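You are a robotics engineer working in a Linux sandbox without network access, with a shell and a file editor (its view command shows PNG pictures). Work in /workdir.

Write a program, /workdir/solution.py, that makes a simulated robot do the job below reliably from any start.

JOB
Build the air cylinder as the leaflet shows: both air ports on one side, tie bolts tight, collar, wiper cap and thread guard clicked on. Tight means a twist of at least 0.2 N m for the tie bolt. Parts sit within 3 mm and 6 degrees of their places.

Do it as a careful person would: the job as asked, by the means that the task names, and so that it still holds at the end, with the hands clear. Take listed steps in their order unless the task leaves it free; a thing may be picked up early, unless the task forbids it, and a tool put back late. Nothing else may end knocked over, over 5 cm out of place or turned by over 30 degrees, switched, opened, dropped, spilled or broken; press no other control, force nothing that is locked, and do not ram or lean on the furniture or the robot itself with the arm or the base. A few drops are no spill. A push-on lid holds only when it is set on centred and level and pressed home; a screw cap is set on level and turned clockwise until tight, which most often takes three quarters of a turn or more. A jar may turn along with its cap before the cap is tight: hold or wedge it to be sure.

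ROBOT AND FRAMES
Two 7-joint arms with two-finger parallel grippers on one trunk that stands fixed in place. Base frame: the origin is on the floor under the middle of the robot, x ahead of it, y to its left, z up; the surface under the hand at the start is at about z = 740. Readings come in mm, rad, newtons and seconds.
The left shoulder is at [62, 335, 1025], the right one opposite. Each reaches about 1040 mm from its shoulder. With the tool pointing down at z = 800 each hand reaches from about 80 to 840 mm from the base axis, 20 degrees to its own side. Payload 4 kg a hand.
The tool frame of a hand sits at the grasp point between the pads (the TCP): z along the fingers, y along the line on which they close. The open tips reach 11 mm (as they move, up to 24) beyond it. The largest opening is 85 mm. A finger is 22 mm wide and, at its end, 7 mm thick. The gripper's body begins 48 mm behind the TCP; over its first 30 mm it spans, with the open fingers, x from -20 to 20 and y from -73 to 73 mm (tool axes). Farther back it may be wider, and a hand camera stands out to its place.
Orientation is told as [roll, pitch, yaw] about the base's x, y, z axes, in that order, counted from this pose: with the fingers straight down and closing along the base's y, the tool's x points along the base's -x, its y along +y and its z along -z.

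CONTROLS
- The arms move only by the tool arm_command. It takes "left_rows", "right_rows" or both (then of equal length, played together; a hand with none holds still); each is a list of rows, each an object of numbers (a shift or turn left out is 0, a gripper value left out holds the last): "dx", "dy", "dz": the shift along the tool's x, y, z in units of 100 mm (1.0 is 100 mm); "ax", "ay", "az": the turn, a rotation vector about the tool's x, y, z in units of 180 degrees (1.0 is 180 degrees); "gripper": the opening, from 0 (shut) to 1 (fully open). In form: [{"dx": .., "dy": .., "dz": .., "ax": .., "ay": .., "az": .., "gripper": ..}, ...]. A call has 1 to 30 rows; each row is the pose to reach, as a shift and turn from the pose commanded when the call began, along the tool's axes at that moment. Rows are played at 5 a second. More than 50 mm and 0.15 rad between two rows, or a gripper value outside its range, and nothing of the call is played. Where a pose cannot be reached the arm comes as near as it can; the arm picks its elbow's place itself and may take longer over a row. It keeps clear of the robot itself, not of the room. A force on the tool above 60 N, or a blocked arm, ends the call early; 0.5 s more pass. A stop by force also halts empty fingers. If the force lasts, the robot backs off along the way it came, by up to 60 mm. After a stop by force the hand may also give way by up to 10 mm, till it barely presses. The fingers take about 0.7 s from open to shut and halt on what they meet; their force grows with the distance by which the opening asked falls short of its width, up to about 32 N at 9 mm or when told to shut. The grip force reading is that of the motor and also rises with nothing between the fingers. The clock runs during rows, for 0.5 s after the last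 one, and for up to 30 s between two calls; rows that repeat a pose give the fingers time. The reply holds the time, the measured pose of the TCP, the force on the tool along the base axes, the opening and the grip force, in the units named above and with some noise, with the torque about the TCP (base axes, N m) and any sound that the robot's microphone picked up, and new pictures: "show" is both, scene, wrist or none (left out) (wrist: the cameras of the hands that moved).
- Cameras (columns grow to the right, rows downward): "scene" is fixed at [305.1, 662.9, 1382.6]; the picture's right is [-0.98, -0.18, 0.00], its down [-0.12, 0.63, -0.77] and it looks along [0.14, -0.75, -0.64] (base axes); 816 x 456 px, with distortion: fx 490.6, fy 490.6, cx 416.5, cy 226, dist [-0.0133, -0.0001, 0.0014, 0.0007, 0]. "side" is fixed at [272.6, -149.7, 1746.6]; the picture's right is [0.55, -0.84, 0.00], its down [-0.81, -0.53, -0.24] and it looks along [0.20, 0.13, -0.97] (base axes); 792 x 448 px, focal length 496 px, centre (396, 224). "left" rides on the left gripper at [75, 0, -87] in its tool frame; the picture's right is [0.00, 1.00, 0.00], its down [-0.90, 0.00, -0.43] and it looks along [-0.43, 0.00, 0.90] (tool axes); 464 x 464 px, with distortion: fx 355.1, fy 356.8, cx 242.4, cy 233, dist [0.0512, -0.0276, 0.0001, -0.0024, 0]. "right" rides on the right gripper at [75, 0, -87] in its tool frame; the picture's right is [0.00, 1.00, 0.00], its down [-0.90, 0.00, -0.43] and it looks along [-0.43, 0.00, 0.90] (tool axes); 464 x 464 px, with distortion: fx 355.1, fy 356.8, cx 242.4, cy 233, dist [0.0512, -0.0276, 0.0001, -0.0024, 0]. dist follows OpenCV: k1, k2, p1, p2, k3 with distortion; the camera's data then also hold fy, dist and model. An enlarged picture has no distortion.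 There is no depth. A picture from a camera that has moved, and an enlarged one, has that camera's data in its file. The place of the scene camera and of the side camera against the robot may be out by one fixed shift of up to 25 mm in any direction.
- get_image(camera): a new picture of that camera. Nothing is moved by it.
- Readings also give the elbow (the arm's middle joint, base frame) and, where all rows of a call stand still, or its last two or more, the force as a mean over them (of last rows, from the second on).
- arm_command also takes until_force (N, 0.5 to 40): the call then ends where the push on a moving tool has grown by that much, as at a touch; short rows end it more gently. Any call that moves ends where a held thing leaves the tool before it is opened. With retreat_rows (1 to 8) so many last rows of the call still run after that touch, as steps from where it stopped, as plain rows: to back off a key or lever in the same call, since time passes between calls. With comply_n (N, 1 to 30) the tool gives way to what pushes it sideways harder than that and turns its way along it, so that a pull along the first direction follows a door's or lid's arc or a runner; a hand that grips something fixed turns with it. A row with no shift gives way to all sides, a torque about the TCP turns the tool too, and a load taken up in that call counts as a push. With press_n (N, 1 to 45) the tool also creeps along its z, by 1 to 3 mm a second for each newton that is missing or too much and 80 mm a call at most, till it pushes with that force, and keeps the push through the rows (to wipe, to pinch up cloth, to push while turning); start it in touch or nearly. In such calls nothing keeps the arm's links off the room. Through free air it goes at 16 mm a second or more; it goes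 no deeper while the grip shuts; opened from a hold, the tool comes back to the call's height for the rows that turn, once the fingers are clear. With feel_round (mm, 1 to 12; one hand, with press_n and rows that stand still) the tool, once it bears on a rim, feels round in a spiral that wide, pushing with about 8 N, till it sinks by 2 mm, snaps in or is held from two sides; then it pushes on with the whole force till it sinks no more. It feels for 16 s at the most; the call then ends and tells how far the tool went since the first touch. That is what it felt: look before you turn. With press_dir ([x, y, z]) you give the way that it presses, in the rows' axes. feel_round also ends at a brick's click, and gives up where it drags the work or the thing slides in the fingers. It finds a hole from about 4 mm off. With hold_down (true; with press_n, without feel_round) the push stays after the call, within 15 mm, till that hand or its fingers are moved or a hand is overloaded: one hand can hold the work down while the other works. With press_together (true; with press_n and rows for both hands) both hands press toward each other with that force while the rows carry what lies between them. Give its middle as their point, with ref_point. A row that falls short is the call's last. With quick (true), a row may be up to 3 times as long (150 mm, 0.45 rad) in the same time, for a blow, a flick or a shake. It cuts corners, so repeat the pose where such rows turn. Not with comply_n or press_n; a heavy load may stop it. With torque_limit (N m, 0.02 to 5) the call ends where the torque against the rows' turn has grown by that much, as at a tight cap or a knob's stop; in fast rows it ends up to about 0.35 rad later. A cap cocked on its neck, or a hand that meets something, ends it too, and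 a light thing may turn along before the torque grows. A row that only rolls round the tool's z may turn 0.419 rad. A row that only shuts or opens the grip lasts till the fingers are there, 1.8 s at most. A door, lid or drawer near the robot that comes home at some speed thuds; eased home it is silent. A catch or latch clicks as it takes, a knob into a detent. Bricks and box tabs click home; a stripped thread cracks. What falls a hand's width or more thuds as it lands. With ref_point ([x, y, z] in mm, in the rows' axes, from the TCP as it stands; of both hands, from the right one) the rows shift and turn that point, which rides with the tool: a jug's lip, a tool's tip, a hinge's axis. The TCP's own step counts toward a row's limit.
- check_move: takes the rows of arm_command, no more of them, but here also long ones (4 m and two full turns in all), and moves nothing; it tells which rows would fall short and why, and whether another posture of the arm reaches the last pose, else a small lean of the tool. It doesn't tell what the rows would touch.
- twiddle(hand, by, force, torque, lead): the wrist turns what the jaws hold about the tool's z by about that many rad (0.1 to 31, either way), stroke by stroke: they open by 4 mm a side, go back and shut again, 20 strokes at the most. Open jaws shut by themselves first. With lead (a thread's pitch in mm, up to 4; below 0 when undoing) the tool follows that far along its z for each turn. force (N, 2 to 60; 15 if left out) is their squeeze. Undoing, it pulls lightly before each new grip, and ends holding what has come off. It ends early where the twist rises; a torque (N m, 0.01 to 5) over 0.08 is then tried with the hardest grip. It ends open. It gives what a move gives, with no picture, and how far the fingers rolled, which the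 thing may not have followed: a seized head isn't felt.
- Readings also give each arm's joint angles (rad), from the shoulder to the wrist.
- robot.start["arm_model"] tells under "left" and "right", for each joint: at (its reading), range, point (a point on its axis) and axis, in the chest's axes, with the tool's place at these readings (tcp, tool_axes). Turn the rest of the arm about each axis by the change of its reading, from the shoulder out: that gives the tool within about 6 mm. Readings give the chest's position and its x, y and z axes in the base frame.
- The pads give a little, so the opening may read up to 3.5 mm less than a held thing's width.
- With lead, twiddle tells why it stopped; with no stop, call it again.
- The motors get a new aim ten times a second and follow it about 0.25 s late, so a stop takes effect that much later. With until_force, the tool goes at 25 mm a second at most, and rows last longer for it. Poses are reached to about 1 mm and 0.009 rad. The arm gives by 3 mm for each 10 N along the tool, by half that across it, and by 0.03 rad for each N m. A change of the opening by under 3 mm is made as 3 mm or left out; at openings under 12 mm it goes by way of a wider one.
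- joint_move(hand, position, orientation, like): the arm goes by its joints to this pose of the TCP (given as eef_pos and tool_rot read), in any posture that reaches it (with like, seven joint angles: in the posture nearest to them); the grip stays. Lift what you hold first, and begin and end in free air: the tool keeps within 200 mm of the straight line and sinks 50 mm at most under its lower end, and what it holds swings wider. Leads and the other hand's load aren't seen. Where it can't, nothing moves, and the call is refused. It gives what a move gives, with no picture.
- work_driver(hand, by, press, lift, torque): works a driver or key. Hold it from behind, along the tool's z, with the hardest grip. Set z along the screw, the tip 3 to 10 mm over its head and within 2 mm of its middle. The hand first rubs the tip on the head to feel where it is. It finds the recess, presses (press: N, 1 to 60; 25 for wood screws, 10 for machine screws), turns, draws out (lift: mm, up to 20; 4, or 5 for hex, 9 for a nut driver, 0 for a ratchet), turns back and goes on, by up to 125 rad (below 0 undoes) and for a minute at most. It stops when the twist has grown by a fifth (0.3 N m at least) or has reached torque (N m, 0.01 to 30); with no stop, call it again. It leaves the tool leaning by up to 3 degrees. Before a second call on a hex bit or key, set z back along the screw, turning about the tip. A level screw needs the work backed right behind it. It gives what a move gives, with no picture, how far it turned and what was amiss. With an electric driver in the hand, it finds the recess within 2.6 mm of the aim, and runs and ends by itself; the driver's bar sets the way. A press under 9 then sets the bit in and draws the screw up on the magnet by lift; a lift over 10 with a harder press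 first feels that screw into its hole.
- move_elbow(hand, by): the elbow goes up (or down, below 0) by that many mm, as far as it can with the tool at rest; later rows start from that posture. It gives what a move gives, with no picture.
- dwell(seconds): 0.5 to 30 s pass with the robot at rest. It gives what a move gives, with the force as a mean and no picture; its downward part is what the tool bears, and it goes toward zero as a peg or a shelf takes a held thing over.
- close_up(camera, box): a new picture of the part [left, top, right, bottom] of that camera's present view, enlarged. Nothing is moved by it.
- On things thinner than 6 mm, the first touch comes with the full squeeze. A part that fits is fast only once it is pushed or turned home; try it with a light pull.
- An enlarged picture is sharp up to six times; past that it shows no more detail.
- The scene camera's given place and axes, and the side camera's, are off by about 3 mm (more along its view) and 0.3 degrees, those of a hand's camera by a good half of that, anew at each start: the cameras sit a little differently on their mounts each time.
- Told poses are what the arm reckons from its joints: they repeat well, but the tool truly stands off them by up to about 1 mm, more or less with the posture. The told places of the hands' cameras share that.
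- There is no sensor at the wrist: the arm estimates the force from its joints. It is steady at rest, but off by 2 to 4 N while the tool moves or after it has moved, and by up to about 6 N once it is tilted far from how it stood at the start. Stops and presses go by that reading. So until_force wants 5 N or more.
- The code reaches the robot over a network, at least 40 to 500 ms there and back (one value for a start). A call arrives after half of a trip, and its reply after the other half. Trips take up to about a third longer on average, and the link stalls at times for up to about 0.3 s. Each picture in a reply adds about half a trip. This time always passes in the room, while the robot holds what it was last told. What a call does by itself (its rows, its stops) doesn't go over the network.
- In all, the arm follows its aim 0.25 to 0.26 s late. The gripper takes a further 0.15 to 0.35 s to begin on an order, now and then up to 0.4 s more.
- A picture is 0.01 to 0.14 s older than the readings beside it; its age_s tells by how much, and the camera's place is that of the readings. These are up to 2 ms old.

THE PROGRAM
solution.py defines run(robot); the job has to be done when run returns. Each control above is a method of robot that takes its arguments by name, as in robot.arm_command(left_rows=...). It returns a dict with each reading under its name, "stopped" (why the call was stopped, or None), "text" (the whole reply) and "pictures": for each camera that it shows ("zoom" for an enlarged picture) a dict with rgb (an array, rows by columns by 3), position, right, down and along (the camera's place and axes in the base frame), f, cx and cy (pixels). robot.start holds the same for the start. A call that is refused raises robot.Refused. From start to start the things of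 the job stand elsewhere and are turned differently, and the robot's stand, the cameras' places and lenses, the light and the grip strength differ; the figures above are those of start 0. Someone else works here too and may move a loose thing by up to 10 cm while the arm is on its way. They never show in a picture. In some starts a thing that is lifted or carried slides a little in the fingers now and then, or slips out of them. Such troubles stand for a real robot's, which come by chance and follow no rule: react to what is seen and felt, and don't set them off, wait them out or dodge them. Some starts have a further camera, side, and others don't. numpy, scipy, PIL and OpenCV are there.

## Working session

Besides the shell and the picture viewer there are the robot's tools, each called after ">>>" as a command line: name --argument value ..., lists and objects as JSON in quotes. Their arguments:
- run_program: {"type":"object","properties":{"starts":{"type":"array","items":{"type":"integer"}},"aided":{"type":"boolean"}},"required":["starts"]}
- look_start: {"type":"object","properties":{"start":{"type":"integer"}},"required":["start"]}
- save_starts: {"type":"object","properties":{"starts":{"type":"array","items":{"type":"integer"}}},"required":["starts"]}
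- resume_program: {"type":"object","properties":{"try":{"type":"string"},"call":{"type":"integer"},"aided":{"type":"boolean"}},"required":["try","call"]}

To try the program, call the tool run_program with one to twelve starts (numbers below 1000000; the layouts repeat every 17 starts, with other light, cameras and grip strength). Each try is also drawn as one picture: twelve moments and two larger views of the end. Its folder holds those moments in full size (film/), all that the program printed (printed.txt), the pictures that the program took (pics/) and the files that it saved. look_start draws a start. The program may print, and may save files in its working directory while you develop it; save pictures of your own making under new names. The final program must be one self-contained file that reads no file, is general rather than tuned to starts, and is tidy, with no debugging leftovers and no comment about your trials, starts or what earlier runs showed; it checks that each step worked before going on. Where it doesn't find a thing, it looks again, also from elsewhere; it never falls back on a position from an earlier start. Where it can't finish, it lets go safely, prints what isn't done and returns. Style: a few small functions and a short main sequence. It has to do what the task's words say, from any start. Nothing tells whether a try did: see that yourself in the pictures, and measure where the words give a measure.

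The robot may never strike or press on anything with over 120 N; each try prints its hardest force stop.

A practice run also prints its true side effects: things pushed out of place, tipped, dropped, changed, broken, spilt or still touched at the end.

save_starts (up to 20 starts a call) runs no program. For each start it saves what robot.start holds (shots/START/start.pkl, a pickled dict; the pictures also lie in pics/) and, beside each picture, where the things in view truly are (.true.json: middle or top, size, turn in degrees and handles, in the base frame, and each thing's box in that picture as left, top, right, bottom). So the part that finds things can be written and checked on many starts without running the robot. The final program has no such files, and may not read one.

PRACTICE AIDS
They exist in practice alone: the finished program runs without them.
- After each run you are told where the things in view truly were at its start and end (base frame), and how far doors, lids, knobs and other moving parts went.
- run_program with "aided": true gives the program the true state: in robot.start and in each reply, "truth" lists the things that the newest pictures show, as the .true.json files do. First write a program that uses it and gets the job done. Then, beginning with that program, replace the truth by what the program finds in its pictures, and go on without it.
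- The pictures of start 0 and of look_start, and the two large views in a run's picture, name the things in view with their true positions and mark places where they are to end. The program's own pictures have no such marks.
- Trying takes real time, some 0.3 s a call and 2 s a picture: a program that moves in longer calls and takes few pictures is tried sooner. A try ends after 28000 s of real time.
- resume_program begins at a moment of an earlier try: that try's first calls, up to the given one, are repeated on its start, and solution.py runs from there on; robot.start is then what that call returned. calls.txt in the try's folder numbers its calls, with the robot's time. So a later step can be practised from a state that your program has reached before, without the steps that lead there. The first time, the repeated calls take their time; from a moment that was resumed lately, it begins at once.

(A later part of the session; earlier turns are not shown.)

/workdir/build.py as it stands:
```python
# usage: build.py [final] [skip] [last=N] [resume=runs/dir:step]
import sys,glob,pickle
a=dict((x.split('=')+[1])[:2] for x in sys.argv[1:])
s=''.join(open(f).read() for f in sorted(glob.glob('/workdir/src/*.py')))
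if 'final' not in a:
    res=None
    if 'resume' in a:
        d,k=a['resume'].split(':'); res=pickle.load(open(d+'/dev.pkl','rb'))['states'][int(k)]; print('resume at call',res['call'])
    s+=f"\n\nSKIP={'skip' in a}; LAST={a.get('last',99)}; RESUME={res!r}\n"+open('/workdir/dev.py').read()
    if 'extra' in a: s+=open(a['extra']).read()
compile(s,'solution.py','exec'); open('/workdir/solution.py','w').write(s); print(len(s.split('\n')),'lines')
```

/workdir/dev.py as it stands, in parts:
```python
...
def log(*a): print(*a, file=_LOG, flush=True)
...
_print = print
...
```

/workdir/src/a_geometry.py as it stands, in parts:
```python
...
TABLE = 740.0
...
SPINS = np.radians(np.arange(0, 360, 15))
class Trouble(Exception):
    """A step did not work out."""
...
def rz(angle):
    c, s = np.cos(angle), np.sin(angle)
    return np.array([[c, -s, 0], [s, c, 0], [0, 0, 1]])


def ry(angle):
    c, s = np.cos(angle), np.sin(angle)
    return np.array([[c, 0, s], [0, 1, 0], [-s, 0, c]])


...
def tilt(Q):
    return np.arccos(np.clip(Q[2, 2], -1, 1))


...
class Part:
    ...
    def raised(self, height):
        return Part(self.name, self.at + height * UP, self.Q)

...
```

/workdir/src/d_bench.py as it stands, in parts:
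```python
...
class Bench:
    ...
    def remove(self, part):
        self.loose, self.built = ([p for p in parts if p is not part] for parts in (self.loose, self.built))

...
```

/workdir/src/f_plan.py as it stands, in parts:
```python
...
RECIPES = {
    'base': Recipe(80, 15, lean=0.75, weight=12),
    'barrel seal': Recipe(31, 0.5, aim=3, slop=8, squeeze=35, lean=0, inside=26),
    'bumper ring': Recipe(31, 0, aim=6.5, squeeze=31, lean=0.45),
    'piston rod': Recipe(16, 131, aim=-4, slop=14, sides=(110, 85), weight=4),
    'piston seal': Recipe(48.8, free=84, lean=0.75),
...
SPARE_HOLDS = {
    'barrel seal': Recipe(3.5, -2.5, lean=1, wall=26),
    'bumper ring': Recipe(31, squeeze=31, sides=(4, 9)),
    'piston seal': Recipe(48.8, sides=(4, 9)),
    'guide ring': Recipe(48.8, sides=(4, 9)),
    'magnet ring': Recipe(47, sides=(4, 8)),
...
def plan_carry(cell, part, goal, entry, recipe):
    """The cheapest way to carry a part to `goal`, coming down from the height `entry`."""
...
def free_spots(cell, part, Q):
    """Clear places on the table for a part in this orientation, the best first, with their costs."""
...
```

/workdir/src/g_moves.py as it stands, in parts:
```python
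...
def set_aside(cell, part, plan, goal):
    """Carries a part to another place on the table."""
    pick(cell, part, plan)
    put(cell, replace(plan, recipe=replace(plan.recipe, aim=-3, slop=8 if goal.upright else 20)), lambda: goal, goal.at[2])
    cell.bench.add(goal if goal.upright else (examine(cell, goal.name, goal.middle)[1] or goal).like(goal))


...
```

View /workdir/m1.png

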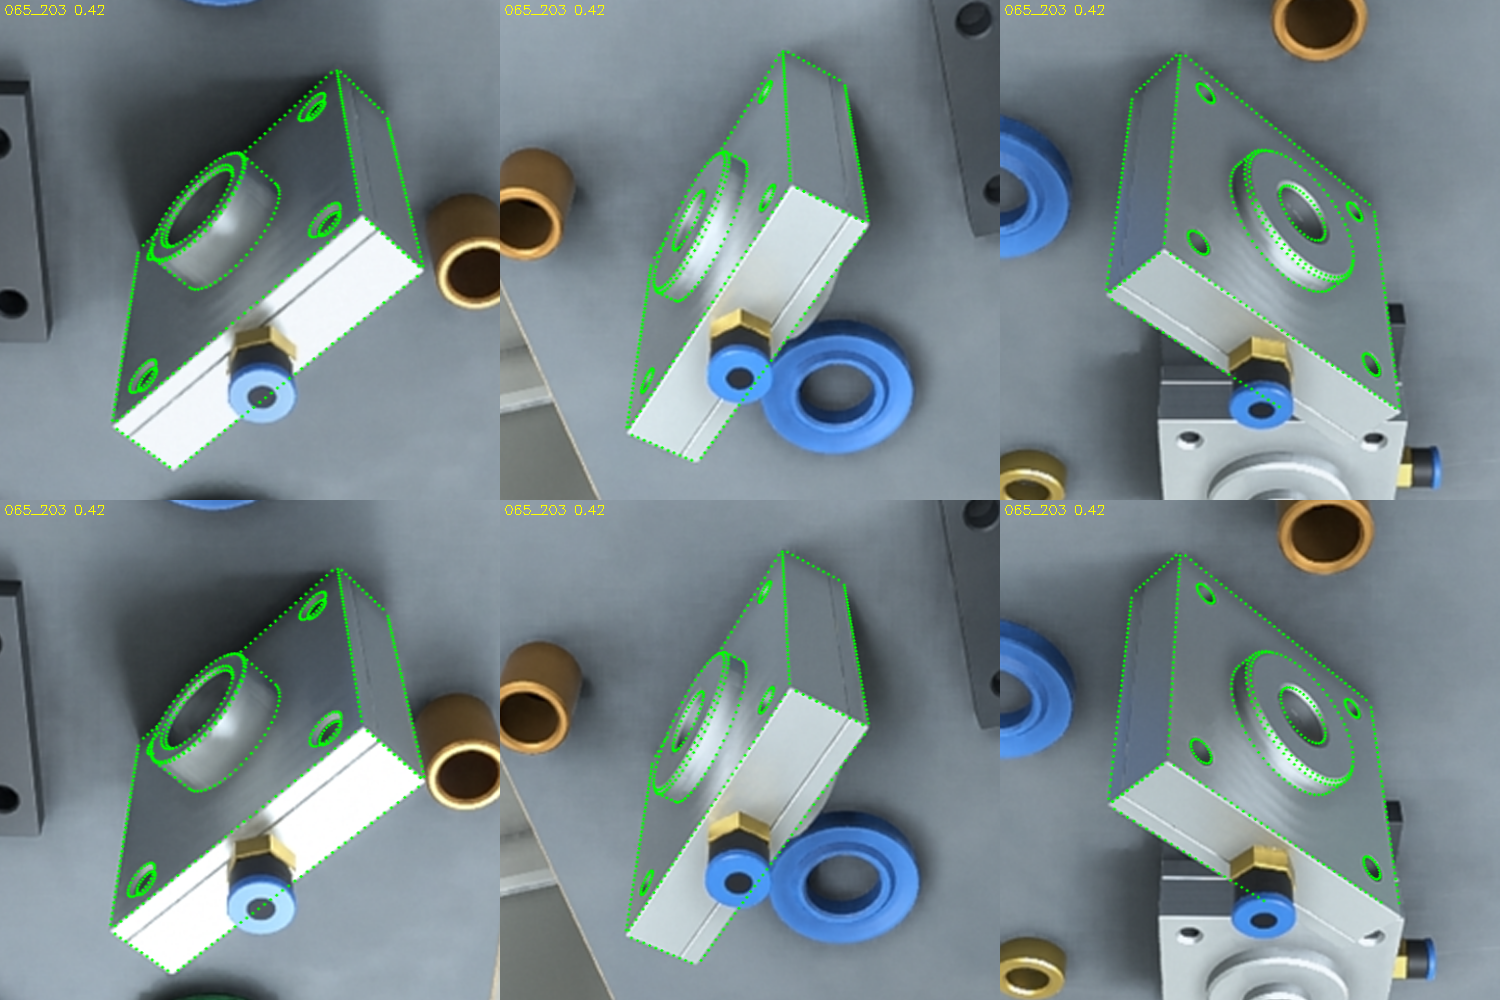

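```bash
cd /workdir && cat > x17.py <<'E'

# experiment: turn parts over, then let the program right them
def _flip(cell, name):
    b = cell.bench
    for slant in ((np.pi / 2, np.pi) if name == 'head' else (2.2,)):
        part = [p for p in b.loose if p.name == name][0]
        recipes = [replace(RECIPES['base'], lean=1, flips=True)] if name == 'head' else [SPARE_HOLDS[name]]
        if name == 'head' and part.upright: recipes += [SPARE_HOLDS[name]]
        best = np.inf, None, None
        for yaw in SPINS[::3]:
            Q = rz(yaw) @ ry(slant) @ rz(np.pi)
            for (cost, goal), recipe in product(free_spots(cell, part, Q)[:2], recipes):
                goal = goal.raised(0 if name == 'head' else 35)
                plan = plan_carry(cell, part, goal.raised(1), TABLE, recipe)
                best = min(best, (cost + plan.cost, plan, goal), key=lambda t: t[0])
        log('FLIP', name, slant, best[0]); set_aside(cell, part, *best[1:])
        part = [p for p in b.loose if p.name == name][0]; _print('flipped', name, round(tilt(part.Q), 2))
    b.remove(part)
_mount1 = mount
def mount(cell, attempt, name, *a):
    if attempt == 0 and name in ('head', 'stepped seal'):
        try: _flip(cell, name)
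        except Exception as e: _print('flip failed', name, repr(e))
        raise Trouble('flipped')
    return _mount1(cell, attempt, name, *a)
E
python3 build.py skip last=13 extra=x17.py; (python3 t43.py '0[4-6][0-3]' > t43_col.txt; python3 t43.py '0[4-6][0-3]' metal > t43_met.txt) > /dev/null 2>&1 &
```

```text
2077 lines
```

>>> run_program --starts '[200,201,205,206]'

```text
start 200: the program ran to its end; ended at 1932 s after 691 calls; force stops 0; side effects: none; picture: runs/066_start200/film.png
truly, at the start (base frame, mm): cylinder base middle [529.0, 18.0, 762.0], turned -76.0 degrees; barrel seal middle [665.0, -40.0, 755.0], turned -90.0 degrees; bumper ring middle [557.0, -108.0, 744.0], turned 36.0 degrees; piston rod middle [823.0, -310.0, 828.0], turned 9.0 degrees; piston seal middle [406.0, 201.0, 744.0], turned -171.0 degrees; guide ring middle [461.0, -395.0, 745.0], turned 147.0 degrees; magnet ring middle [510.0, 197.0, 744.0], turned 31.0 degrees; piston seal middle [416.0, 47.0, 744.0], turned 139.0 degrees; piston disc middle [746.0, -235.0, 744.0], turned -107.0 degrees; cylinder barrel middle [490.0, 322.0, 788.0], turned 81.0 degrees; stepped seal middle [620.0, 305.0, 745.0], turned 109.0 degrees; cylinder head middle [568.0, -279.0, 759.0], turned 133.0 degrees; guide bush middle [595.0, 196.0, 753.0], turned -56.0 degrees; tie bolt middle [666.0, -111.0, 826.0], turned -90.0 degrees; tie bolt middle [666.0, -167.0, 826.0], turned -90.0 degrees; tie bolt middle [666.0, -223.0, 826.0], turned -90.0 degrees
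truly, at the end (base frame, mm): cylinder base middle [529.0, 18.0, 762.0], turned -76.0 degrees; barrel seal middle [536.0, 19.0, 776.0], turned -122.0 degrees; bumper ring middle [537.0, 20.0, 784.0], turned -88.0 degrees; piston rod middle [536.0, 20.0, 852.0], turned 79.0 degrees; piston seal middle [537.0, 21.0, 798.0], turned 2.0 degrees; guide ring middle [537.0, 21.0, 808.0], turned -22.0 degrees; magnet ring middle [537.0, 21.0, 817.0], turned -157.0 degrees; piston seal middle [537.0, 21.0, 825.0], turned 0.0 degrees; piston disc middle [537.0, 20.0, 834.0], turned -78.0 degrees; cylinder barrel middle [537.0, 21.0, 826.0], turned -131.0 degrees; stepped seal middle [536.0, 20.0, 873.0], turned -67.0 degrees; cylinder head middle [529.0, 18.0, 890.0], turned -76.0 degrees; guide bush middle [595.0, 196.0, 753.0], turned -56.0 degrees; tie bolt middle [666.0, -111.0, 826.0], turned -90.0 degrees; tie bolt middle [666.0, -167.0, 826.0], turned -90.0 degrees; tie bolt middle [666.0, -223.0, 826.0], turned -90.0 degrees
flipped stepped seal 2.2
[11#402] Trouble: flipped
flipped head 1.57
flipped head 3.14
[12#540] Trouble: flipped
[14#689] Not done: set in tie bolt 2; set in tie bolt 3; set in tie bolt 4; tighten the tie bolts; 
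MB 380 t 1932.2 real 1196 calls 691

start 201: the program ran to its end; ended at 1584 s after 621 calls; force stops 0; side effects: none; picture: runs/066_start201/film.png
truly, at the start (base frame, mm): cylinder base middle [439.0, 54.0, 762.0], turned -91.0 degrees; barrel seal middle [565.0, -40.0, 755.0], turned -90.0 degrees; bumper ring middle [329.0, 21.0, 744.0], turned 67.0 degrees; piston rod middle [305.0, -250.0, 828.0], turned -81.0 degrees; piston seal middle [497.0, -89.0, 744.0], turned 93.0 degrees; guide ring middle [676.0, -219.0, 745.0], turned 137.0 degrees; magnet ring middle [468.0, 269.0, 744.0], turned -135.0 degrees; piston seal middle [540.0, 37.0, 744.0], turned 50.0 degrees; piston disc middle [416.0, -58.0, 744.0], turned 12.0 degrees; cylinder barrel middle [348.0, 254.0, 788.0], turned -74.0 degrees; stepped seal middle [571.0, 133.0, 745.0], turned -150.0 degrees; cylinder head middle [432.0, -257.0, 759.0], turned -83.0 degrees; guide bush middle [299.0, 131.0, 753.0], turned -132.0 degrees; tie bolt middle [566.0, -111.0, 826.0], turned -90.0 degrees; tie bolt middle [566.0, -167.0, 826.0], turned -90.0 degrees; tie bolt middle [566.0, -223.0, 826.0], turned -90.0 degrees
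truly, at the end (base frame, mm): cylinder base middle [439.0, 54.0, 762.0], turned -91.0 degrees; barrel seal middle [446.0, 54.0, 776.0], turned -91.0 degrees; bumper ring middle [446.0, 54.0, 784.0], turned 77.0 degrees; piston rod middle [446.0, 55.0, 852.0], turned -174.0 degrees; piston seal middle [446.0, 55.0, 825.0], turned -150.0 degrees; guide ring middle [446.0, 54.0, 808.0], turned -15.0 degrees; magnet ring middle [446.0, 55.0, 817.0], turned -1.0 degrees; piston seal middle [446.0, 55.0, 798.0], turned 20.0 degrees; piston disc middle [446.0, 55.0, 834.0], turned 83.0 degrees; cylinder barrel middle [446.0, 55.0, 826.0], turned -27.0 degrees; stepped seal middle [446.0, 55.0, 873.0], turned -11.0 degrees; cylinder head middle [438.0, 55.0, 890.0], turned -90.0 degrees; guide bush middle [299.0, 131.0, 753.0], turned -132.0 degrees; tie bolt middle [566.0, -111.0, 826.0], turned -90.0 degrees; tie bolt middle [566.0, -167.0, 826.0], turned -90.0 degrees; tie bolt middle [566.0, -223.0, 826.0], turned -90.0 degrees
flipped stepped seal 0.0
[11#384] Trouble: flipped
flip failed head AttributeError("'NoneType' object has no attribute 'arm'")
[12#448] Trouble: flipped
[12#509] Trouble: the head is not where it was
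[14#619] Not done: set in tie bolt 2; set in tie bolt 3; set in tie bolt 4; tighten the tie bolts; 
MB 383 t 1583.5 real 973 calls 621

start 205: the program ran to its end; ended at 1687 s after 658 calls; force stops 0; side effects: none; picture: runs/066_start205/film.png
truly, at the start (base frame, mm): cylinder base middle [443.0, 56.0, 762.0], turned -93.0 degrees; barrel seal middle [565.0, -40.0, 755.0], turned -90.0 degrees; bumper ring middle [445.0, 288.0, 744.0], turned -57.0 degrees; piston rod middle [734.0, -277.0, 828.0], turned 149.0 degrees; piston seal middle [304.0, -208.0, 744.0], turned -150.0 degrees; guide ring middle [454.0, -122.0, 745.0], turned -133.0 degrees; magnet ring middle [427.0, 171.0, 744.0], turned 165.0 degrees; piston seal middle [316.0, -46.0, 744.0], turned 158.0 degrees; piston disc middle [347.0, 59.0, 744.0], turned -172.0 degrees; cylinder barrel middle [588.0, 57.0, 788.0], turned -100.0 degrees; stepped seal middle [585.0, 157.0, 745.0], turned -107.0 degrees; cylinder head middle [421.0, -221.0, 759.0], turned -81.0 degrees; guide bush middle [489.0, -336.0, 753.0], turned -67.0 degrees; tie bolt middle [566.0, -111.0, 826.0], turned -90.0 degrees; tie bolt middle [566.0, -167.0, 826.0], turned -90.0 degrees; tie bolt middle [566.0, -223.0, 826.0], turned -90.0 degrees
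truly, at the end (base frame, mm): cylinder base middle [443.0, 56.0, 762.0], turned -92.0 degrees; barrel seal middle [451.0, 56.0, 776.0], turned -107.0 degrees; bumper ring middle [451.0, 55.0, 784.0], turned -45.0 degrees; piston rod middle [451.0, 56.0, 852.0], turned -168.0 degrees; piston seal middle [451.0, 55.0, 798.0], turned 42.0 degrees; guide ring middle [451.0, 55.0, 808.0], turned 14.0 degrees; magnet ring middle [451.0, 55.0, 817.0], turned 162.0 degrees; piston seal middle [451.0, 55.0, 825.0], turned 111.0 degrees; piston disc middle [451.0, 56.0, 834.0], turned 17.0 degrees; cylinder barrel middle [451.0, 55.0, 826.0], turned -102.0 degrees; stepped seal middle [451.0, 55.0, 873.0], turned -136.0 degrees; cylinder head middle [443.0, 56.0, 890.0], turned -92.0 degrees; guide bush middle [489.0, -336.0, 753.0], turned -67.0 degrees; tie bolt middle [566.0, -111.0, 826.0], turned -90.0 degrees; tie bolt middle [566.0, -167.0, 826.0], turned -90.0 degrees; tie bolt middle [566.0, -223.0, 826.0], turned -90.0 degrees
[2#100] Trouble: the bumper ring is not seen in the fingers
flipped stepped seal 2.2
[11#474] Trouble: flipped
flip failed head AttributeError("'NoneType' object has no attribute 'arm'")
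[12#546] Trouble: flipped
[14#656] Not done: set in tie bolt 2; set in tie bolt 3; set in tie bolt 4; tighten the tie bolts; 
MB 378 t 1687.4 real 987 calls 658

start 206: the program ran to its end; ended at 1593 s after 559 calls; force stops 0; side effects: none; picture: runs/066_start206/film.png
truly, at the start (base frame, mm): cylinder base middle [531.0, 83.0, 762.0], turned -109.0 degrees; barrel seal middle [665.0, -40.0, 755.0], turned -90.0 degrees; bumper ring middle [424.0, 78.0, 744.0], turned -5.0 degrees; piston rod middle [862.0, -194.0, 828.0], turned -151.0 degrees; piston seal middle [414.0, 154.0, 744.0], turned 84.0 degrees; guide ring middle [428.0, -404.0, 745.0], turned -128.0 degrees; magnet ring middle [645.0, 109.0, 744.0], turned 115.0 degrees; piston seal middle [507.0, -51.0, 744.0], turned -41.0 degrees; piston disc middle [500.0, -147.0, 744.0], turned -54.0 degrees; cylinder barrel middle [631.0, 280.0, 788.0], turned 140.0 degrees; stepped seal middle [459.0, 284.0, 745.0], turned -76.0 degrees; cylinder head middle [509.0, -296.0, 759.0], turned -4.0 degrees; guide bush middle [726.0, -103.0, 753.0], turned 1.0 degrees; tie bolt middle [666.0, -111.0, 826.0], turned -90.0 degrees; tie bolt middle [666.0, -167.0, 826.0], turned -90.0 degrees; tie bolt middle [666.0, -223.0, 826.0], turned -90.0 degrees
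truly, at the end (base frame, mm): cylinder base middle [531.0, 83.0, 762.0], turned -109.0 degrees; barrel seal middle [539.0, 81.0, 776.0], turned 115.0 degrees; bumper ring middle [539.0, 80.0, 784.0], turned -52.0 degrees; piston rod middle [539.0, 80.0, 852.0], turned -33.0 degrees; piston seal middle [539.0, 80.0, 825.0], turned -68.0 degrees; guide ring middle [539.0, 80.0, 808.0], turned 66.0 degrees; magnet ring middle [539.0, 80.0, 817.0], turned 127.0 degrees; piston seal middle [539.0, 80.0, 798.0], turned -43.0 degrees; piston disc middle [539.0, 80.0, 834.0], turned -152.0 degrees; cylinder barrel middle [539.0, 80.0, 826.0], turned 1.0 degrees; stepped seal middle [539.0, 80.0, 873.0], turned 100.0 degrees; cylinder head middle [531.0, 83.0, 890.0], turned -109.0 degrees; guide bush middle [726.0, -103.0, 753.0], turned 1.0 degrees; tie bolt middle [666.0, -111.0, 826.0], turned -90.0 degrees; tie bolt middle [666.0, -167.0, 826.0], turned -90.0 degrees; tie bolt middle [666.0, -223.0, 826.0], turned -90.0 degrees
flipped stepped seal 2.2
[11#368] Trouble: flipped
flip failed head AttributeError("'NoneType' object has no attribute 'arm'")
[12#447] Trouble: flipped
[14#557] Not done: set in tie bolt 2; set in tie bolt 3; set in tie bolt 4; tighten the tie bolts; 
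MB 381 t 1592.4 real 950 calls 559
```

```bash
cd /workdir && for s in 200 201 205 206; do echo "== $s"; sed -n '/==== step 11/,/==== step 13/p' runs/066_start$s/log.txt | grep ">> pick\|<< ident\|!!\|plan_aside\|HEARD\|<< insp\|FLIP" | cut -c1-170; done; cat t43_col.txt t43_met.txt | cut -c1-170
```

```text
== 200
FLIP stepped seal 2.2 16.212766152786678
>> pick stepped seal [619.61 304.76 740.  ] left cost 14.8 lean 0.75 rise 0
  #394 joint l t1039.6 n0  p[503.6, -58.7, 978.5] F[0.4, -1.1, 0.0] w20.9 HEARD thud
<< identify stepped seal near [431. -58. 801.] views 3 score 0.01 (array([528.59, -58.06, 763.17]), array([0.04, 0.96, 0.27])) 9s
!! Trouble: flipped
<< inspect None
<< identify stepped seal near [485. 205. 744.] views 3 score 0.84 (array([483.75, 204.95, 744.5 ]), array([0., 0., 1.])) 5s
>> pick stepped seal [483.75 204.95 740.  ] left cost 3.1 lean 0.0 rise 0
<< inspect (array([-0.36,  0.42,  1.06]), array([-0.4,  0.3, -0. ]))
FLIP head 1.5707963267948966 10.883282650072044
>> pick head [ 562.76 -283.24  740.  ] right cost 9.3 lean 0.6 rise 0
<< identify head near [ 448. -108.  780.] views 3 score 0.43 (array([ 448.24, -107.54,  779.55]), array([ 0.73, -0.68,  0.  ])) 22s
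FLIP head 3.141592653589793 6.089753601409625
>> pick head [434.3  -94.64 779.47] right cost 4.6 lean 0.83 rise 0
<< identify head near [ 458. -142.  759.] views 3 score 0.68 (array([ 458.84, -141.67,  758.59]), array([-0., -0., -1.])) 21s
!! Trouble: flipped
<< inspect None
<< inspect None
<< identify head near [ 459. -143.  759.] views 3 score 0.68 (array([ 458.87, -141.67,  758.64]), array([-0., -0., -1.])) 20s
<< plan_aside head cost 3.6 (array([ 458.5, -130.5,  780. ]), array([0., 1., 0.]), 80) 10s
>> pick head [ 458.89 -141.63  777.64] right cost 3.6 lean 0.75 rise 0
<< identify head near [ 458. -112.  780.] views 3 score 0.42 (array([ 458.97, -110.82,  779.95]), array([-0.01,  1.  , -0.  ])) 21s
<< plan_aside head cost 6.8 (array([ 470.5, -130.5,  740. ]), array([0., 0., 1.]), 34) 5s
>> pick head [ 459.08 -129.81  779.98] right cost 6.8 lean 0.57 rise 0
>> pick head [ 470.5 -130.5  740. ] right cost 0.6 lean 0.07 rise 0
<< inspect (array([0.23, 0.54, 0.34]), array([-0.1,  0. ,  0. ]))
== 201
FLIP stepped seal 2.2 8.073717143313768
>> pick stepped seal [573.49 133.02 740.  ] left cost 6.8 lean 0.75 rise 0
<< identify stepped seal near [ 392. -108.  801.] views 3 score 0.84 (array([ 420.36, -112.82,  744.5 ]), array([0., 0., 1.])) 6s
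!! Trouble: flipped
<< inspect None
<< identify stepped seal near [ 420. -111.  744.] views 3 score 0.83 (array([ 420.07, -112.69,  744.5 ]), array([0., 0., 1.])) 7s
>> pick stepped seal [ 420.07 -112.69  740.  ] right cost 4.7 lean 0.0 rise 0
<< inspect (array([-0.01, -0.27,  0.41]), array([-0.3,  0. ,  0.1]))
FLIP head 1.5707963267948966 inf
!! Trouble: flipped
<< inspect None
<< inspect None
<< identify head near [ 438. -255.  759.] views 3 score 0.70 (array([ 439.59, -255.5 ,  758.71]), array([0., 0., 1.])) 23s
>> pick head [ 439.55 -255.52  739.71] right cost 1.0 lean 0.0 rise 0
!! Trouble: the head is not where it was
<< inspect None
<< inspect None
<< identify head near [ 435. -320.  759.] views 3 score 0.83 (array([ 435.19, -321.  ,  759.  ]), array([0., 0., 1.])) 22s
>> pick head [ 435.19 -321.    740.  ] right cost 1.0 lean 0.15 rise 0
<< inspect (array([-0.52,  0.84, -0.26]), array([0.1, 0.2, 0.2]))
== 205
FLIP stepped seal 2.2 8.521399852872179
>> pick stepped seal [585.08 157.88 740.  ] left cost 7.2 lean 0.75 rise 0
  #466 joint l t1183.4 n0  p[415.4, -47.7, 978.1] F[-0.4, -0.1, 0.3] w20.3 HEARD thud
<< identify stepped seal near [353. -84. 801.] views 3 score 0.09 (array([387.38,  13.73, 807.19]), array([0.13, 0.19, 0.97])) 7s
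!! Trouble: flipped
<< inspect None
<< identify stepped seal near [370.  78. 744.] views 3 score 0.83 (array([370.8 ,  76.65, 744.5 ]), array([0., 0., 1.])) 5s
>> pick stepped seal [370.8   76.65 740.  ] right cost 7.5 lean 0.0 rise 0
<< inspect (array([ 0.22, -0.06,  0.71]), array([-0.2, -0. , -0.1]))
FLIP head 1.5707963267948966 inf
!! Trouble: flipped
<< inspect None
<< inspect None
<< identify head near [ 428. -219.  759.] views 3 score 0.79 (array([ 427.75, -220.17,  759.  ]), array([0., 0., 1.])) 21s
>> pick head [ 427.75 -220.17  740.  ] right cost 0.9 lean 0.07 rise 0
<< inspect (array([0.29, 0.3 , 0.1 ]), array([0.1, 0.1, 0.2]))
== 206
FLIP stepped seal 2.2 8.721366293009632
>> pick stepped seal [460.87 283.97 740.  ] left cost 7.5 lean 0.75 rise 0
<< identify stepped seal near [503. -84. 801.] views 3 score 0.01 (array([580.67,  14.9 , 761.43]), array([0.92, 0.19, 0.34])) 5s
!! Trouble: flipped
<< inspect None
<< identify stepped seal near [526.  81. 936.] views 3 score 0.45 (array([530.57,  74.01, 919.11]), array([-0.84, -0.54,  0.09])) 6s
<< plan_aside stepped seal cost 7.1 (array([ 458.5, -120. ,  740. ]), array([0., 0., 1.]), 6.5) 4s
>> pick stepped seal [534.34  76.42 918.69] left cost 7.1 lean 0.48 rise 0
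>> pick stepped seal [ 458.5 -120.   740. ] left cost 4.4 lean 0.0 rise 0
<< inspect (array([ 0.25, -0.92,  0.6 ]), array([-0.2,  0. ,  0. ]))
FLIP head 1.5707963267948966 inf
!! Trouble: flipped
<< inspect None
<< inspect None
<< identify head near [ 509. -288.  759.] views 3 score 0.80 (array([ 509.12, -288.51,  759.  ]), array([0., 0., 1.])) 24s
>> pick head [ 509.12 -288.51  740.  ] right cost 0.6 lean 0.07 rise 0
<< inspect (array([-0.12,  0.03, -0.16]), array([-0. , -0.1,  0.3]))
050_113 566 collar 0.08 -> 0.35 False [445.  87. 946.] [472.  70. 837.] [-0.01  0.    1.  ]
061_133 362 magnet ring 0.12 -> 0.40 False [541. -32. 763.] [443.  49. 772.] [-0.02  0.14  0.99]
062_203 345 guide bush 0.31 -> 0.39 False [ 680. -536.  752.] [ 679. -539.  745.] [-1.  0.  0.]
062_203 699 guide bush 0.34 -> 0.40 False [ 679. -536.  752.] [ 679. -539.  745.] [-1. -0.  0.]
063_200 1112 collar 0.37 -> 0.04 False [583. 323. 757.] [680. 422. 762.] [-0.    0.78  0.62]
063_200 1355 collar 0.37 -> 0.04 False [583. 323. 758.] [681. 423. 761.] [-0.01  0.78  0.63]
063_200 1561 collar 0.37 -> 0.22 False [388. 321. 757.] [449. 322. 756.] [-0.03  0.89  0.45]
063_204 1343 collar 0.34 -> 0.33 True [ 653. -255.  758.] [ 654. -255.  757.] [-0.29 -0.    0.96]
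063_204 1462 collar 0.34 -> 0.24 False [356. 321. 756.] [489. 265. 847.] [-0.    0.86  0.52]
063_206 1221 thread guard 0.52 -> 0.50 False [867. -75. 749.] [867. -76. 750.] [-0.57 -0.1   0.82]
063_207 145 barrel seal 0.20 -> 0.29 False [ 791. -150.  742.] [ 780. -154.  765.] [-0.87  0.09  0.48]
063_207 169 barrel seal 0.33 -> 0.28 False [ 791. -156.  742.] [ 780. -154.  765.] [-0.88  0.06  0.47]
063_207 213 barrel seal 0.45 -> 0.26 False [ 791. -151.  742.] [ 780. -154.  764.] [-0.87  0.1   0.48]
063_207 263 barrel seal 0.40 -> 0.23 False [ 791. -154.  742.] [ 780. -154.  765.] [-0.9   0.04  0.44]
063_207 307 barrel seal 0.38 -> 0.25 False [ 789. -151.  742.] [ 780. -154.  765.] [-0.89  0.05  0.46]
063_207 357 barrel seal 0.36 -> 0.25 False [ 791. -151.  742.] [ 780. -154.  764.] [-0.88  0.1   0.47]
063_207 413 barrel seal 0.38 -> 0.30 False [ 791. -153.  742.] [ 780. -154.  765.] [-0.88  0.06  0.47]
063_207 463 barrel seal 0.36 -> 0.24 False [ 789. -154.  742.] [ 780. -154.  765.] [-0.9   0.04  0.44]
063_207 507 barrel seal 0.43 -> 0.24 False [ 791. -152.  742.] [ 782. -154.  764.] [-0.79  0.05  0.61]
063_207 557 barrel seal 0.44 -> 0.23 False [ 791. -155.  742.] [ 781. -154.  763.] [-0.86  0.14  0.49]
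184 154 -0.01256052341731546
063_203 461 piston rod 0.43 -> 0.16 False [468. 262. 756.] [468. 246. 759.] [ 0.03  0.99 -0.13]
063_203 916 head 0.29 -> 0.67 False [ 584. -208.  759.] [ 582. -211.  759.] [ 0. -0. -1.]
78 68 0.002417599578567167
```

```bash
cd /workdir && cp -r src src_bak10 && wc -l src/*.py && cat src/c_find.py
```

```text
  241 src/a_geometry.py
  168 src/b_view.py
  219 src/c_find.py
  232 src/d_bench.py
  205 src/e_arm.py
  244 src/f_plan.py
  325 src/g_moves.py
  286 src/h_job.py
 1920 total


# ---------------------------------------------------------------- finding parts

LONG = ('piston rod', 'barrel', 'tie bolt')
SMALL = ('collar', 'guide bush', 'wiper cap', 'thread guard')


def hue_match(tints, shape):
    return 1 / (1 + (gap(tints, [*shape.colour, 0]) / (0.12 + 0.35 * np.linalg.norm(shape.colour))) ** 4)


def colour_match(view, part):
    """The share of the part's upper face that has the right colour and is evenly bright."""
    inner, outer, height = part.gauge.face
    height -= min(5, part.shape.height / 2) * (tilt(part.Q) > 0.6)
    radii = inner + min(2, (outer - inner) / 2), (inner + outer) / 2
    seen = view.colours(part.point(np.vstack([circle(r, height, 24) for r in radii])))
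    light = np.median(seen[:, 2])
    plausible = part.gauge.light[0] < light < part.gauge.light[1]
    return plausible * np.mean(hue_match(seen, part.shape) / (1 + ((seen[:, 2] - light) / 0.55) ** 4))


def judge(view, part, reach):
    """How well the view shows the part within `reach` of this place (0 to 1), and the part moved there."""
    at, score = view.search(part.gauge, part.at, part.Q, reach)
    part = Part(part.name, at, part.Q)
    return score * colour_match(view, part) * np.sqrt(view.in_sight(part)), part


def credible(view, part, score):
    """Whether a close look bears a part out. Glare or shade may spoil its colour."""
    return score * (0.3 + 0.7 * colour_match(view, part)) > 0.14


def best_sight(views, part, reach):
    return max((judge(view, part, reach) for view in views), key=lambda t: t[0])


def face_port(view, part):
    """Turns a base or a head by quarter turns so that its x axis points to the brass and blue air port."""
    def evidence(Q):
        nut, collet = (view.colours(part.at + box((x, x + 3), (-4, 4), (z, z + 3), 2) @ Q.T) @ [1, -1, 0]
                       for x, z in ((43, part.shape.plate - 10), (51, part.shape.plate - 10)))
        return np.percentile(nut, 80) - np.percentile(collet, 20)
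    part.Q = max((part.Q @ rz(k * np.pi / 2) for k in range(4)), key=evidence)
    return evidence(part.Q)


def dark_bore(view, part):
    """Near 1 for the through bore of the head, near 0 for the shallow socket of the base."""
    darkest = np.percentile(view.colours(part.point(np.vstack([circle(r, 25) for r in (2, 5, 8)])))[:, 2], 10)
    return 1 / (1 + np.exp((darkest + 0.75) / 0.1))


@lru_cache(None)
def stencils(name, pixel):
    """The outline of a part's upper face as kernels for an edge field, one for each heading worth trying."""
    shape = SHAPES[name]
    if shape.plate:
        P, T = shape.edges(1000 * UP)
        P, T = P[gap(P, 0) > 30], T[gap(P, 0) > 30]
    else:
        P = np.vstack([circle(r, 0, 90) for r in shape.face[:2] if r > 0])
        T = unit(np.cross(UP, P))
    half, kernels = int(gap(P, 0).max() / pixel) + 2, []
    for yaw in np.radians(np.arange(0, 90, 5) if shape.plate else [0]):
        kernel = np.zeros((2 * half + 1,) * 2, complex)
        i, j, _ = (np.rint(P @ rz(yaw).T / pixel).astype(int).clip(-half, half) + half).T
        np.add.at(kernel, (j, i), -(T @ rz(yaw).T @ [1, 1j, 0]) ** 2 / len(P))
        kernels.append((yaw, kernel))
    return kernels


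def upright_candidates(view, name, floor, area, most=4, pixel=1.25):
    """Places in `area` (x range, y range) where the part may stand at height `floor`, with their scores."""
    shape = SHAPES[name]
    area = tuple((max(low, middle - 320), min(high, middle + 320)) for (low, high), middle in zip(area, view.eye))
    if any(high - low < 60 for low, high in area):
        return []
    x, y, uv, field = view.plan(4 * round((floor + shape.face[2]) / 4), area, pixel)
    field = field * (view.sample(view.hidden, uv, 1) == 0)
    yaws, kernels = zip(*stencils(name, pixel))
    maps = np.array([cv2.filter2D(field.real, -1, k.real) + cv2.filter2D(field.imag, -1, k.imag) for k in kernels])
    best, found = maps.max(0), []
    for _ in range(5 * most):
        j, i = np.unravel_index(best.argmax(), best.shape)
        if best[j, i] < 0.05 or len(found) == most:
            break
        cv2.circle(best, (i, j), int(0.6 * shape.face[1] / pixel), -1, -1)
        part = Part(name, np.array([x[j, i], y[j, i], floor]), rz(yaws[maps[:, j, i].argmax()]))
        if colour_match(view, part) > 0.2:
            score, part = judge(view, part, 2)
            if shape.plate:
                score *= np.clip(face_port(view, part), 0.5, 1)
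            if shape.plate and floor == TABLE:
                score *= 1 - 0.6 * abs(dark_bore(view, part) - (name == 'head'))
            found.append((score, part))
    return found


def walls(shape):
    """The straight stretches of a profile, as radius, lower end and upper end."""
    return [(r, z, z2) for (r, z), (r2, z2) in zip(shape.profile, shape.profile[1:]) if r == r2 and z2 > z + 2]


def long_evidence(view, shape, at, axis):
    """For many places and axes of a long part: how well the edges show both of its flanks, and its rims."""
    flanks = np.array([(0.9 * r, z) for r, a, b in walls(shape) for z in np.arange(a + 2, b, 4)])
    rims = np.array([(r, z) for r, a, b in walls(shape) for z in (a, b)])
    across = unit(np.cross(axis, at - view.eye))
    course = (unit(view.project(at + shape.height * axis) - view.project(at)) @ [1, -1j])[:, None] ** 2

    def edges(P, way):
        uv = view.project(at[:, None] + P[:, :1] * way[:, None] + P[:, 1:] * axis[:, None])
        return (view.sample(view.field(1.0), uv) * course).real

    return (np.minimum(-edges(flanks, across), -edges(flanks, -across)).clip(0) @ np.sqrt(flanks[:, 0])
            + sum(edges(rims, side * np.cross(axis, across)) for side in (-1, 1)) @ np.sqrt(rims[:, 0]) / 2)


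def along_edges(view, shape, area):
    """For each straight edge in the picture: the places and axes in which a long part on the table fits it best."""
    shaft, low, high = max(walls(shape), key=lambda wall: wall[2] - wall[1])
    segments, guesses = cv2.createLineSegmentDetector().detect(view.rgb.mean(2).astype(np.uint8))[0], []
    for ends in [] if segments is None else segments.reshape(-1, 2, 2).astype(float):
        first, last = view.ray(ends)
        sight, across = unit(first + last), unit(np.cross(first, last))
        distance = (view.eye[2] - TABLE - 30) / max(-sight[2], 0.1)
        if (not 0.2 * (high - low) < np.linalg.norm(last - first) * distance < 1.3 * shape.height
                or view.sample(view.hidden, ends.mean(0), 1) or not within(area, view.eye + distance * sight)):
            continue
        angle = np.radians(np.arange(0, 360, 3))[:, None]
        axes = np.cos(angle) * sight + np.sin(angle) * unit(last - first)
        axes = axes[(axes[:, 2] > -0.4) & (abs(axes @ sight) < 0.9)]
        lift = (np.outer(gap(axes, 0), shape.profile[:, 0]) - np.outer(axes[:, 2], shape.profile[:, 1])).max(1)
        choices = product(range(len(axes)), np.arange(low, high, 3), np.linspace(-shaft, shaft, 5))
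        k, station, offset = np.array(list(choices)).T
        axis, lift = axes[k.astype(int)], lift[k.astype(int)]
        at = view.eye + offset[:, None] * across - station[:, None] * axis
        at += sight * ((TABLE + lift - at[:, 2]) / sight[2])[:, None]
        scores = long_evidence(view, shape, at, axis) - 100 * ~(within(area, at) & within(area, at + shape.height * axis))
        best = np.argsort(-scores)[:min(1000, (scores > 0).sum())]
        guesses += [(scores.max(), at[best], axis[best])] * (len(best) > 0)
    return sorted(guesses, key=lambda t: -t[0])[:8]


def long_guesses(views, name, area):
    """Rough poses in which a long part may lie or lean on the table, with their evidence."""
    guesses = []
    for _, at, axis in [guess for view in views for guess in along_edges(view, SHAPES[name], area)]:
        scores = sum(long_evidence(view, SHAPES[name], at, axis) for view in views)
        part = Part(name, at[scores.argmax()], along(axis[scores.argmax()]))
        guesses.append((scores.max() / (0.5 + sum(view.in_sight(part) for view in views)), part))
    return guesses


def blobs(views, name, points):
    """Those three of the points at which the views most agree on the colour of a part, or on edges if it is grey."""
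    shape, votes, seen, found = SHAPES[name], 0, 0.4, []
    for view in views:
        likeness = abs(view.field(1.0)) if shape.colour is METAL else hue_match(view.tints(view.soft), shape) ** 3
        spread, uv = 0.75 * shape.face[1] * view.focal[0] / (view.eye[2] - TABLE), view.project(points)
        votes = votes + np.sqrt(view.sample(cv2.GaussianBlur(likeness * (view.hidden == 0), (0, 0), spread), uv))
        seen = seen + (view.sample(view.hidden, uv, 1) == 0)
    votes = votes / seen
    for _ in range(3):
        found.append(points[votes.argmax()])
        votes[gap(points, found[-1]) < 50] = 0
    return found


def short_guesses(views, name, middle):
    """Rough poses, at any tilt, of a short part whose middle is near this point, with their evidence."""
    shape, guesses = SHAPES[name], []
    shifts = np.array(list(product(np.linspace(-12, 12, 11), repeat=3)))
    for slope in np.linspace(0, np.pi, 13)[:7 if shape.reversible else 13]:
        yaws = np.linspace(0, 2 * np.pi, max(1, int(24 * np.sin(slope))), False)
        for yaw, spin in product(yaws, SPINS[:6 if shape.plate else 1]):
            Q = rz(yaw) @ ry(-slope) @ rz(spin)
            at = np.maximum(middle - Q @ shape.middle, [-np.inf, -np.inf, TABLE - (np.vstack(shape.hulls) @ Q[2]).min()])
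            outlines = [(view, view.outline(shape, at, Q)) for view in views]
            scores = sum(view.scores([x[::len(P) // 90 + 1] for x in (P, *rest)], shifts, 1.6)
                         for view, (P, *rest) in outlines if len(P) >= 20) + 0 * shifts[:, 0]
            guesses.append((scores.max(), Part(name, at + shifts[scores.argmax()], Q)))
    return guesses


def agreement(views, part):
    """How well the views show the part (0 to 1), as far as they have it in sight."""
    return sum(judge(view, part, 1)[0] for view in views) / (sum(np.sqrt(view.in_sight(part)) for view in views) + 0.3)


def settled(views, guesses):
    """The best of these rough poses fitted to all views, with their scores, the best first."""
    found = []
    for _, part in sorted(guesses, key=lambda t: -t[0])[:16]:
        for spreads in ((4, 3, 3, 2, 2), (2, 1.5, 1.5, 1, 1, 1)):
            part.at, part.Q = refine(views, part.shape, part.at, part.Q, (3, 3, 3, 0.1, 0.1, 0.1), spreads)
        found.append((agreement(views, part), part))
    return sorted(found, key=lambda t: -t[0])


def locate(views, corners, around, reach):
    """The level pose of a fixture, near `around`, in which its outline through `corners` fits the views best."""
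    sides = [np.linspace(a, b, int(np.linalg.norm(b - a) / 14) + 3) for a, b in zip(corners, np.roll(corners, -1, 0))]
    P, T = np.vstack([side[1:-1] for side in sides]), np.vstack([unit(side[2:] - side[1:-1]) for side in sides])
    at, yaw = np.array(around, float), 0.0
    for reach, step, sweep, blur in ((reach, 6, 0.2, 3.0), (12, 1.5, 0.04, 1.0)):
        ticks = np.arange(-reach, reach + 1, step)
        places, yaws = at + list(product(ticks, ticks, [0])), yaw + np.linspace(-sweep, sweep, 9)
        scores = np.zeros((len(yaws), len(places)))
        for (k, angle), view in product(enumerate(yaws), views):
            X = P @ rz(angle).T
            tangent = unit(view.project(at + X + T @ rz(angle).T) - view.project(at + X)) @ [1, -1j]
            scores[k] -= (view.sample(view.field(blur), view.project(places[:, None] + X)) * tangent ** 2).real.mean(1)
        k, i = np.unravel_index(scores.argmax(), scores.shape)
        at, yaw = places[i], yaws[k]
    return at, rz(yaw), scores.max()
```

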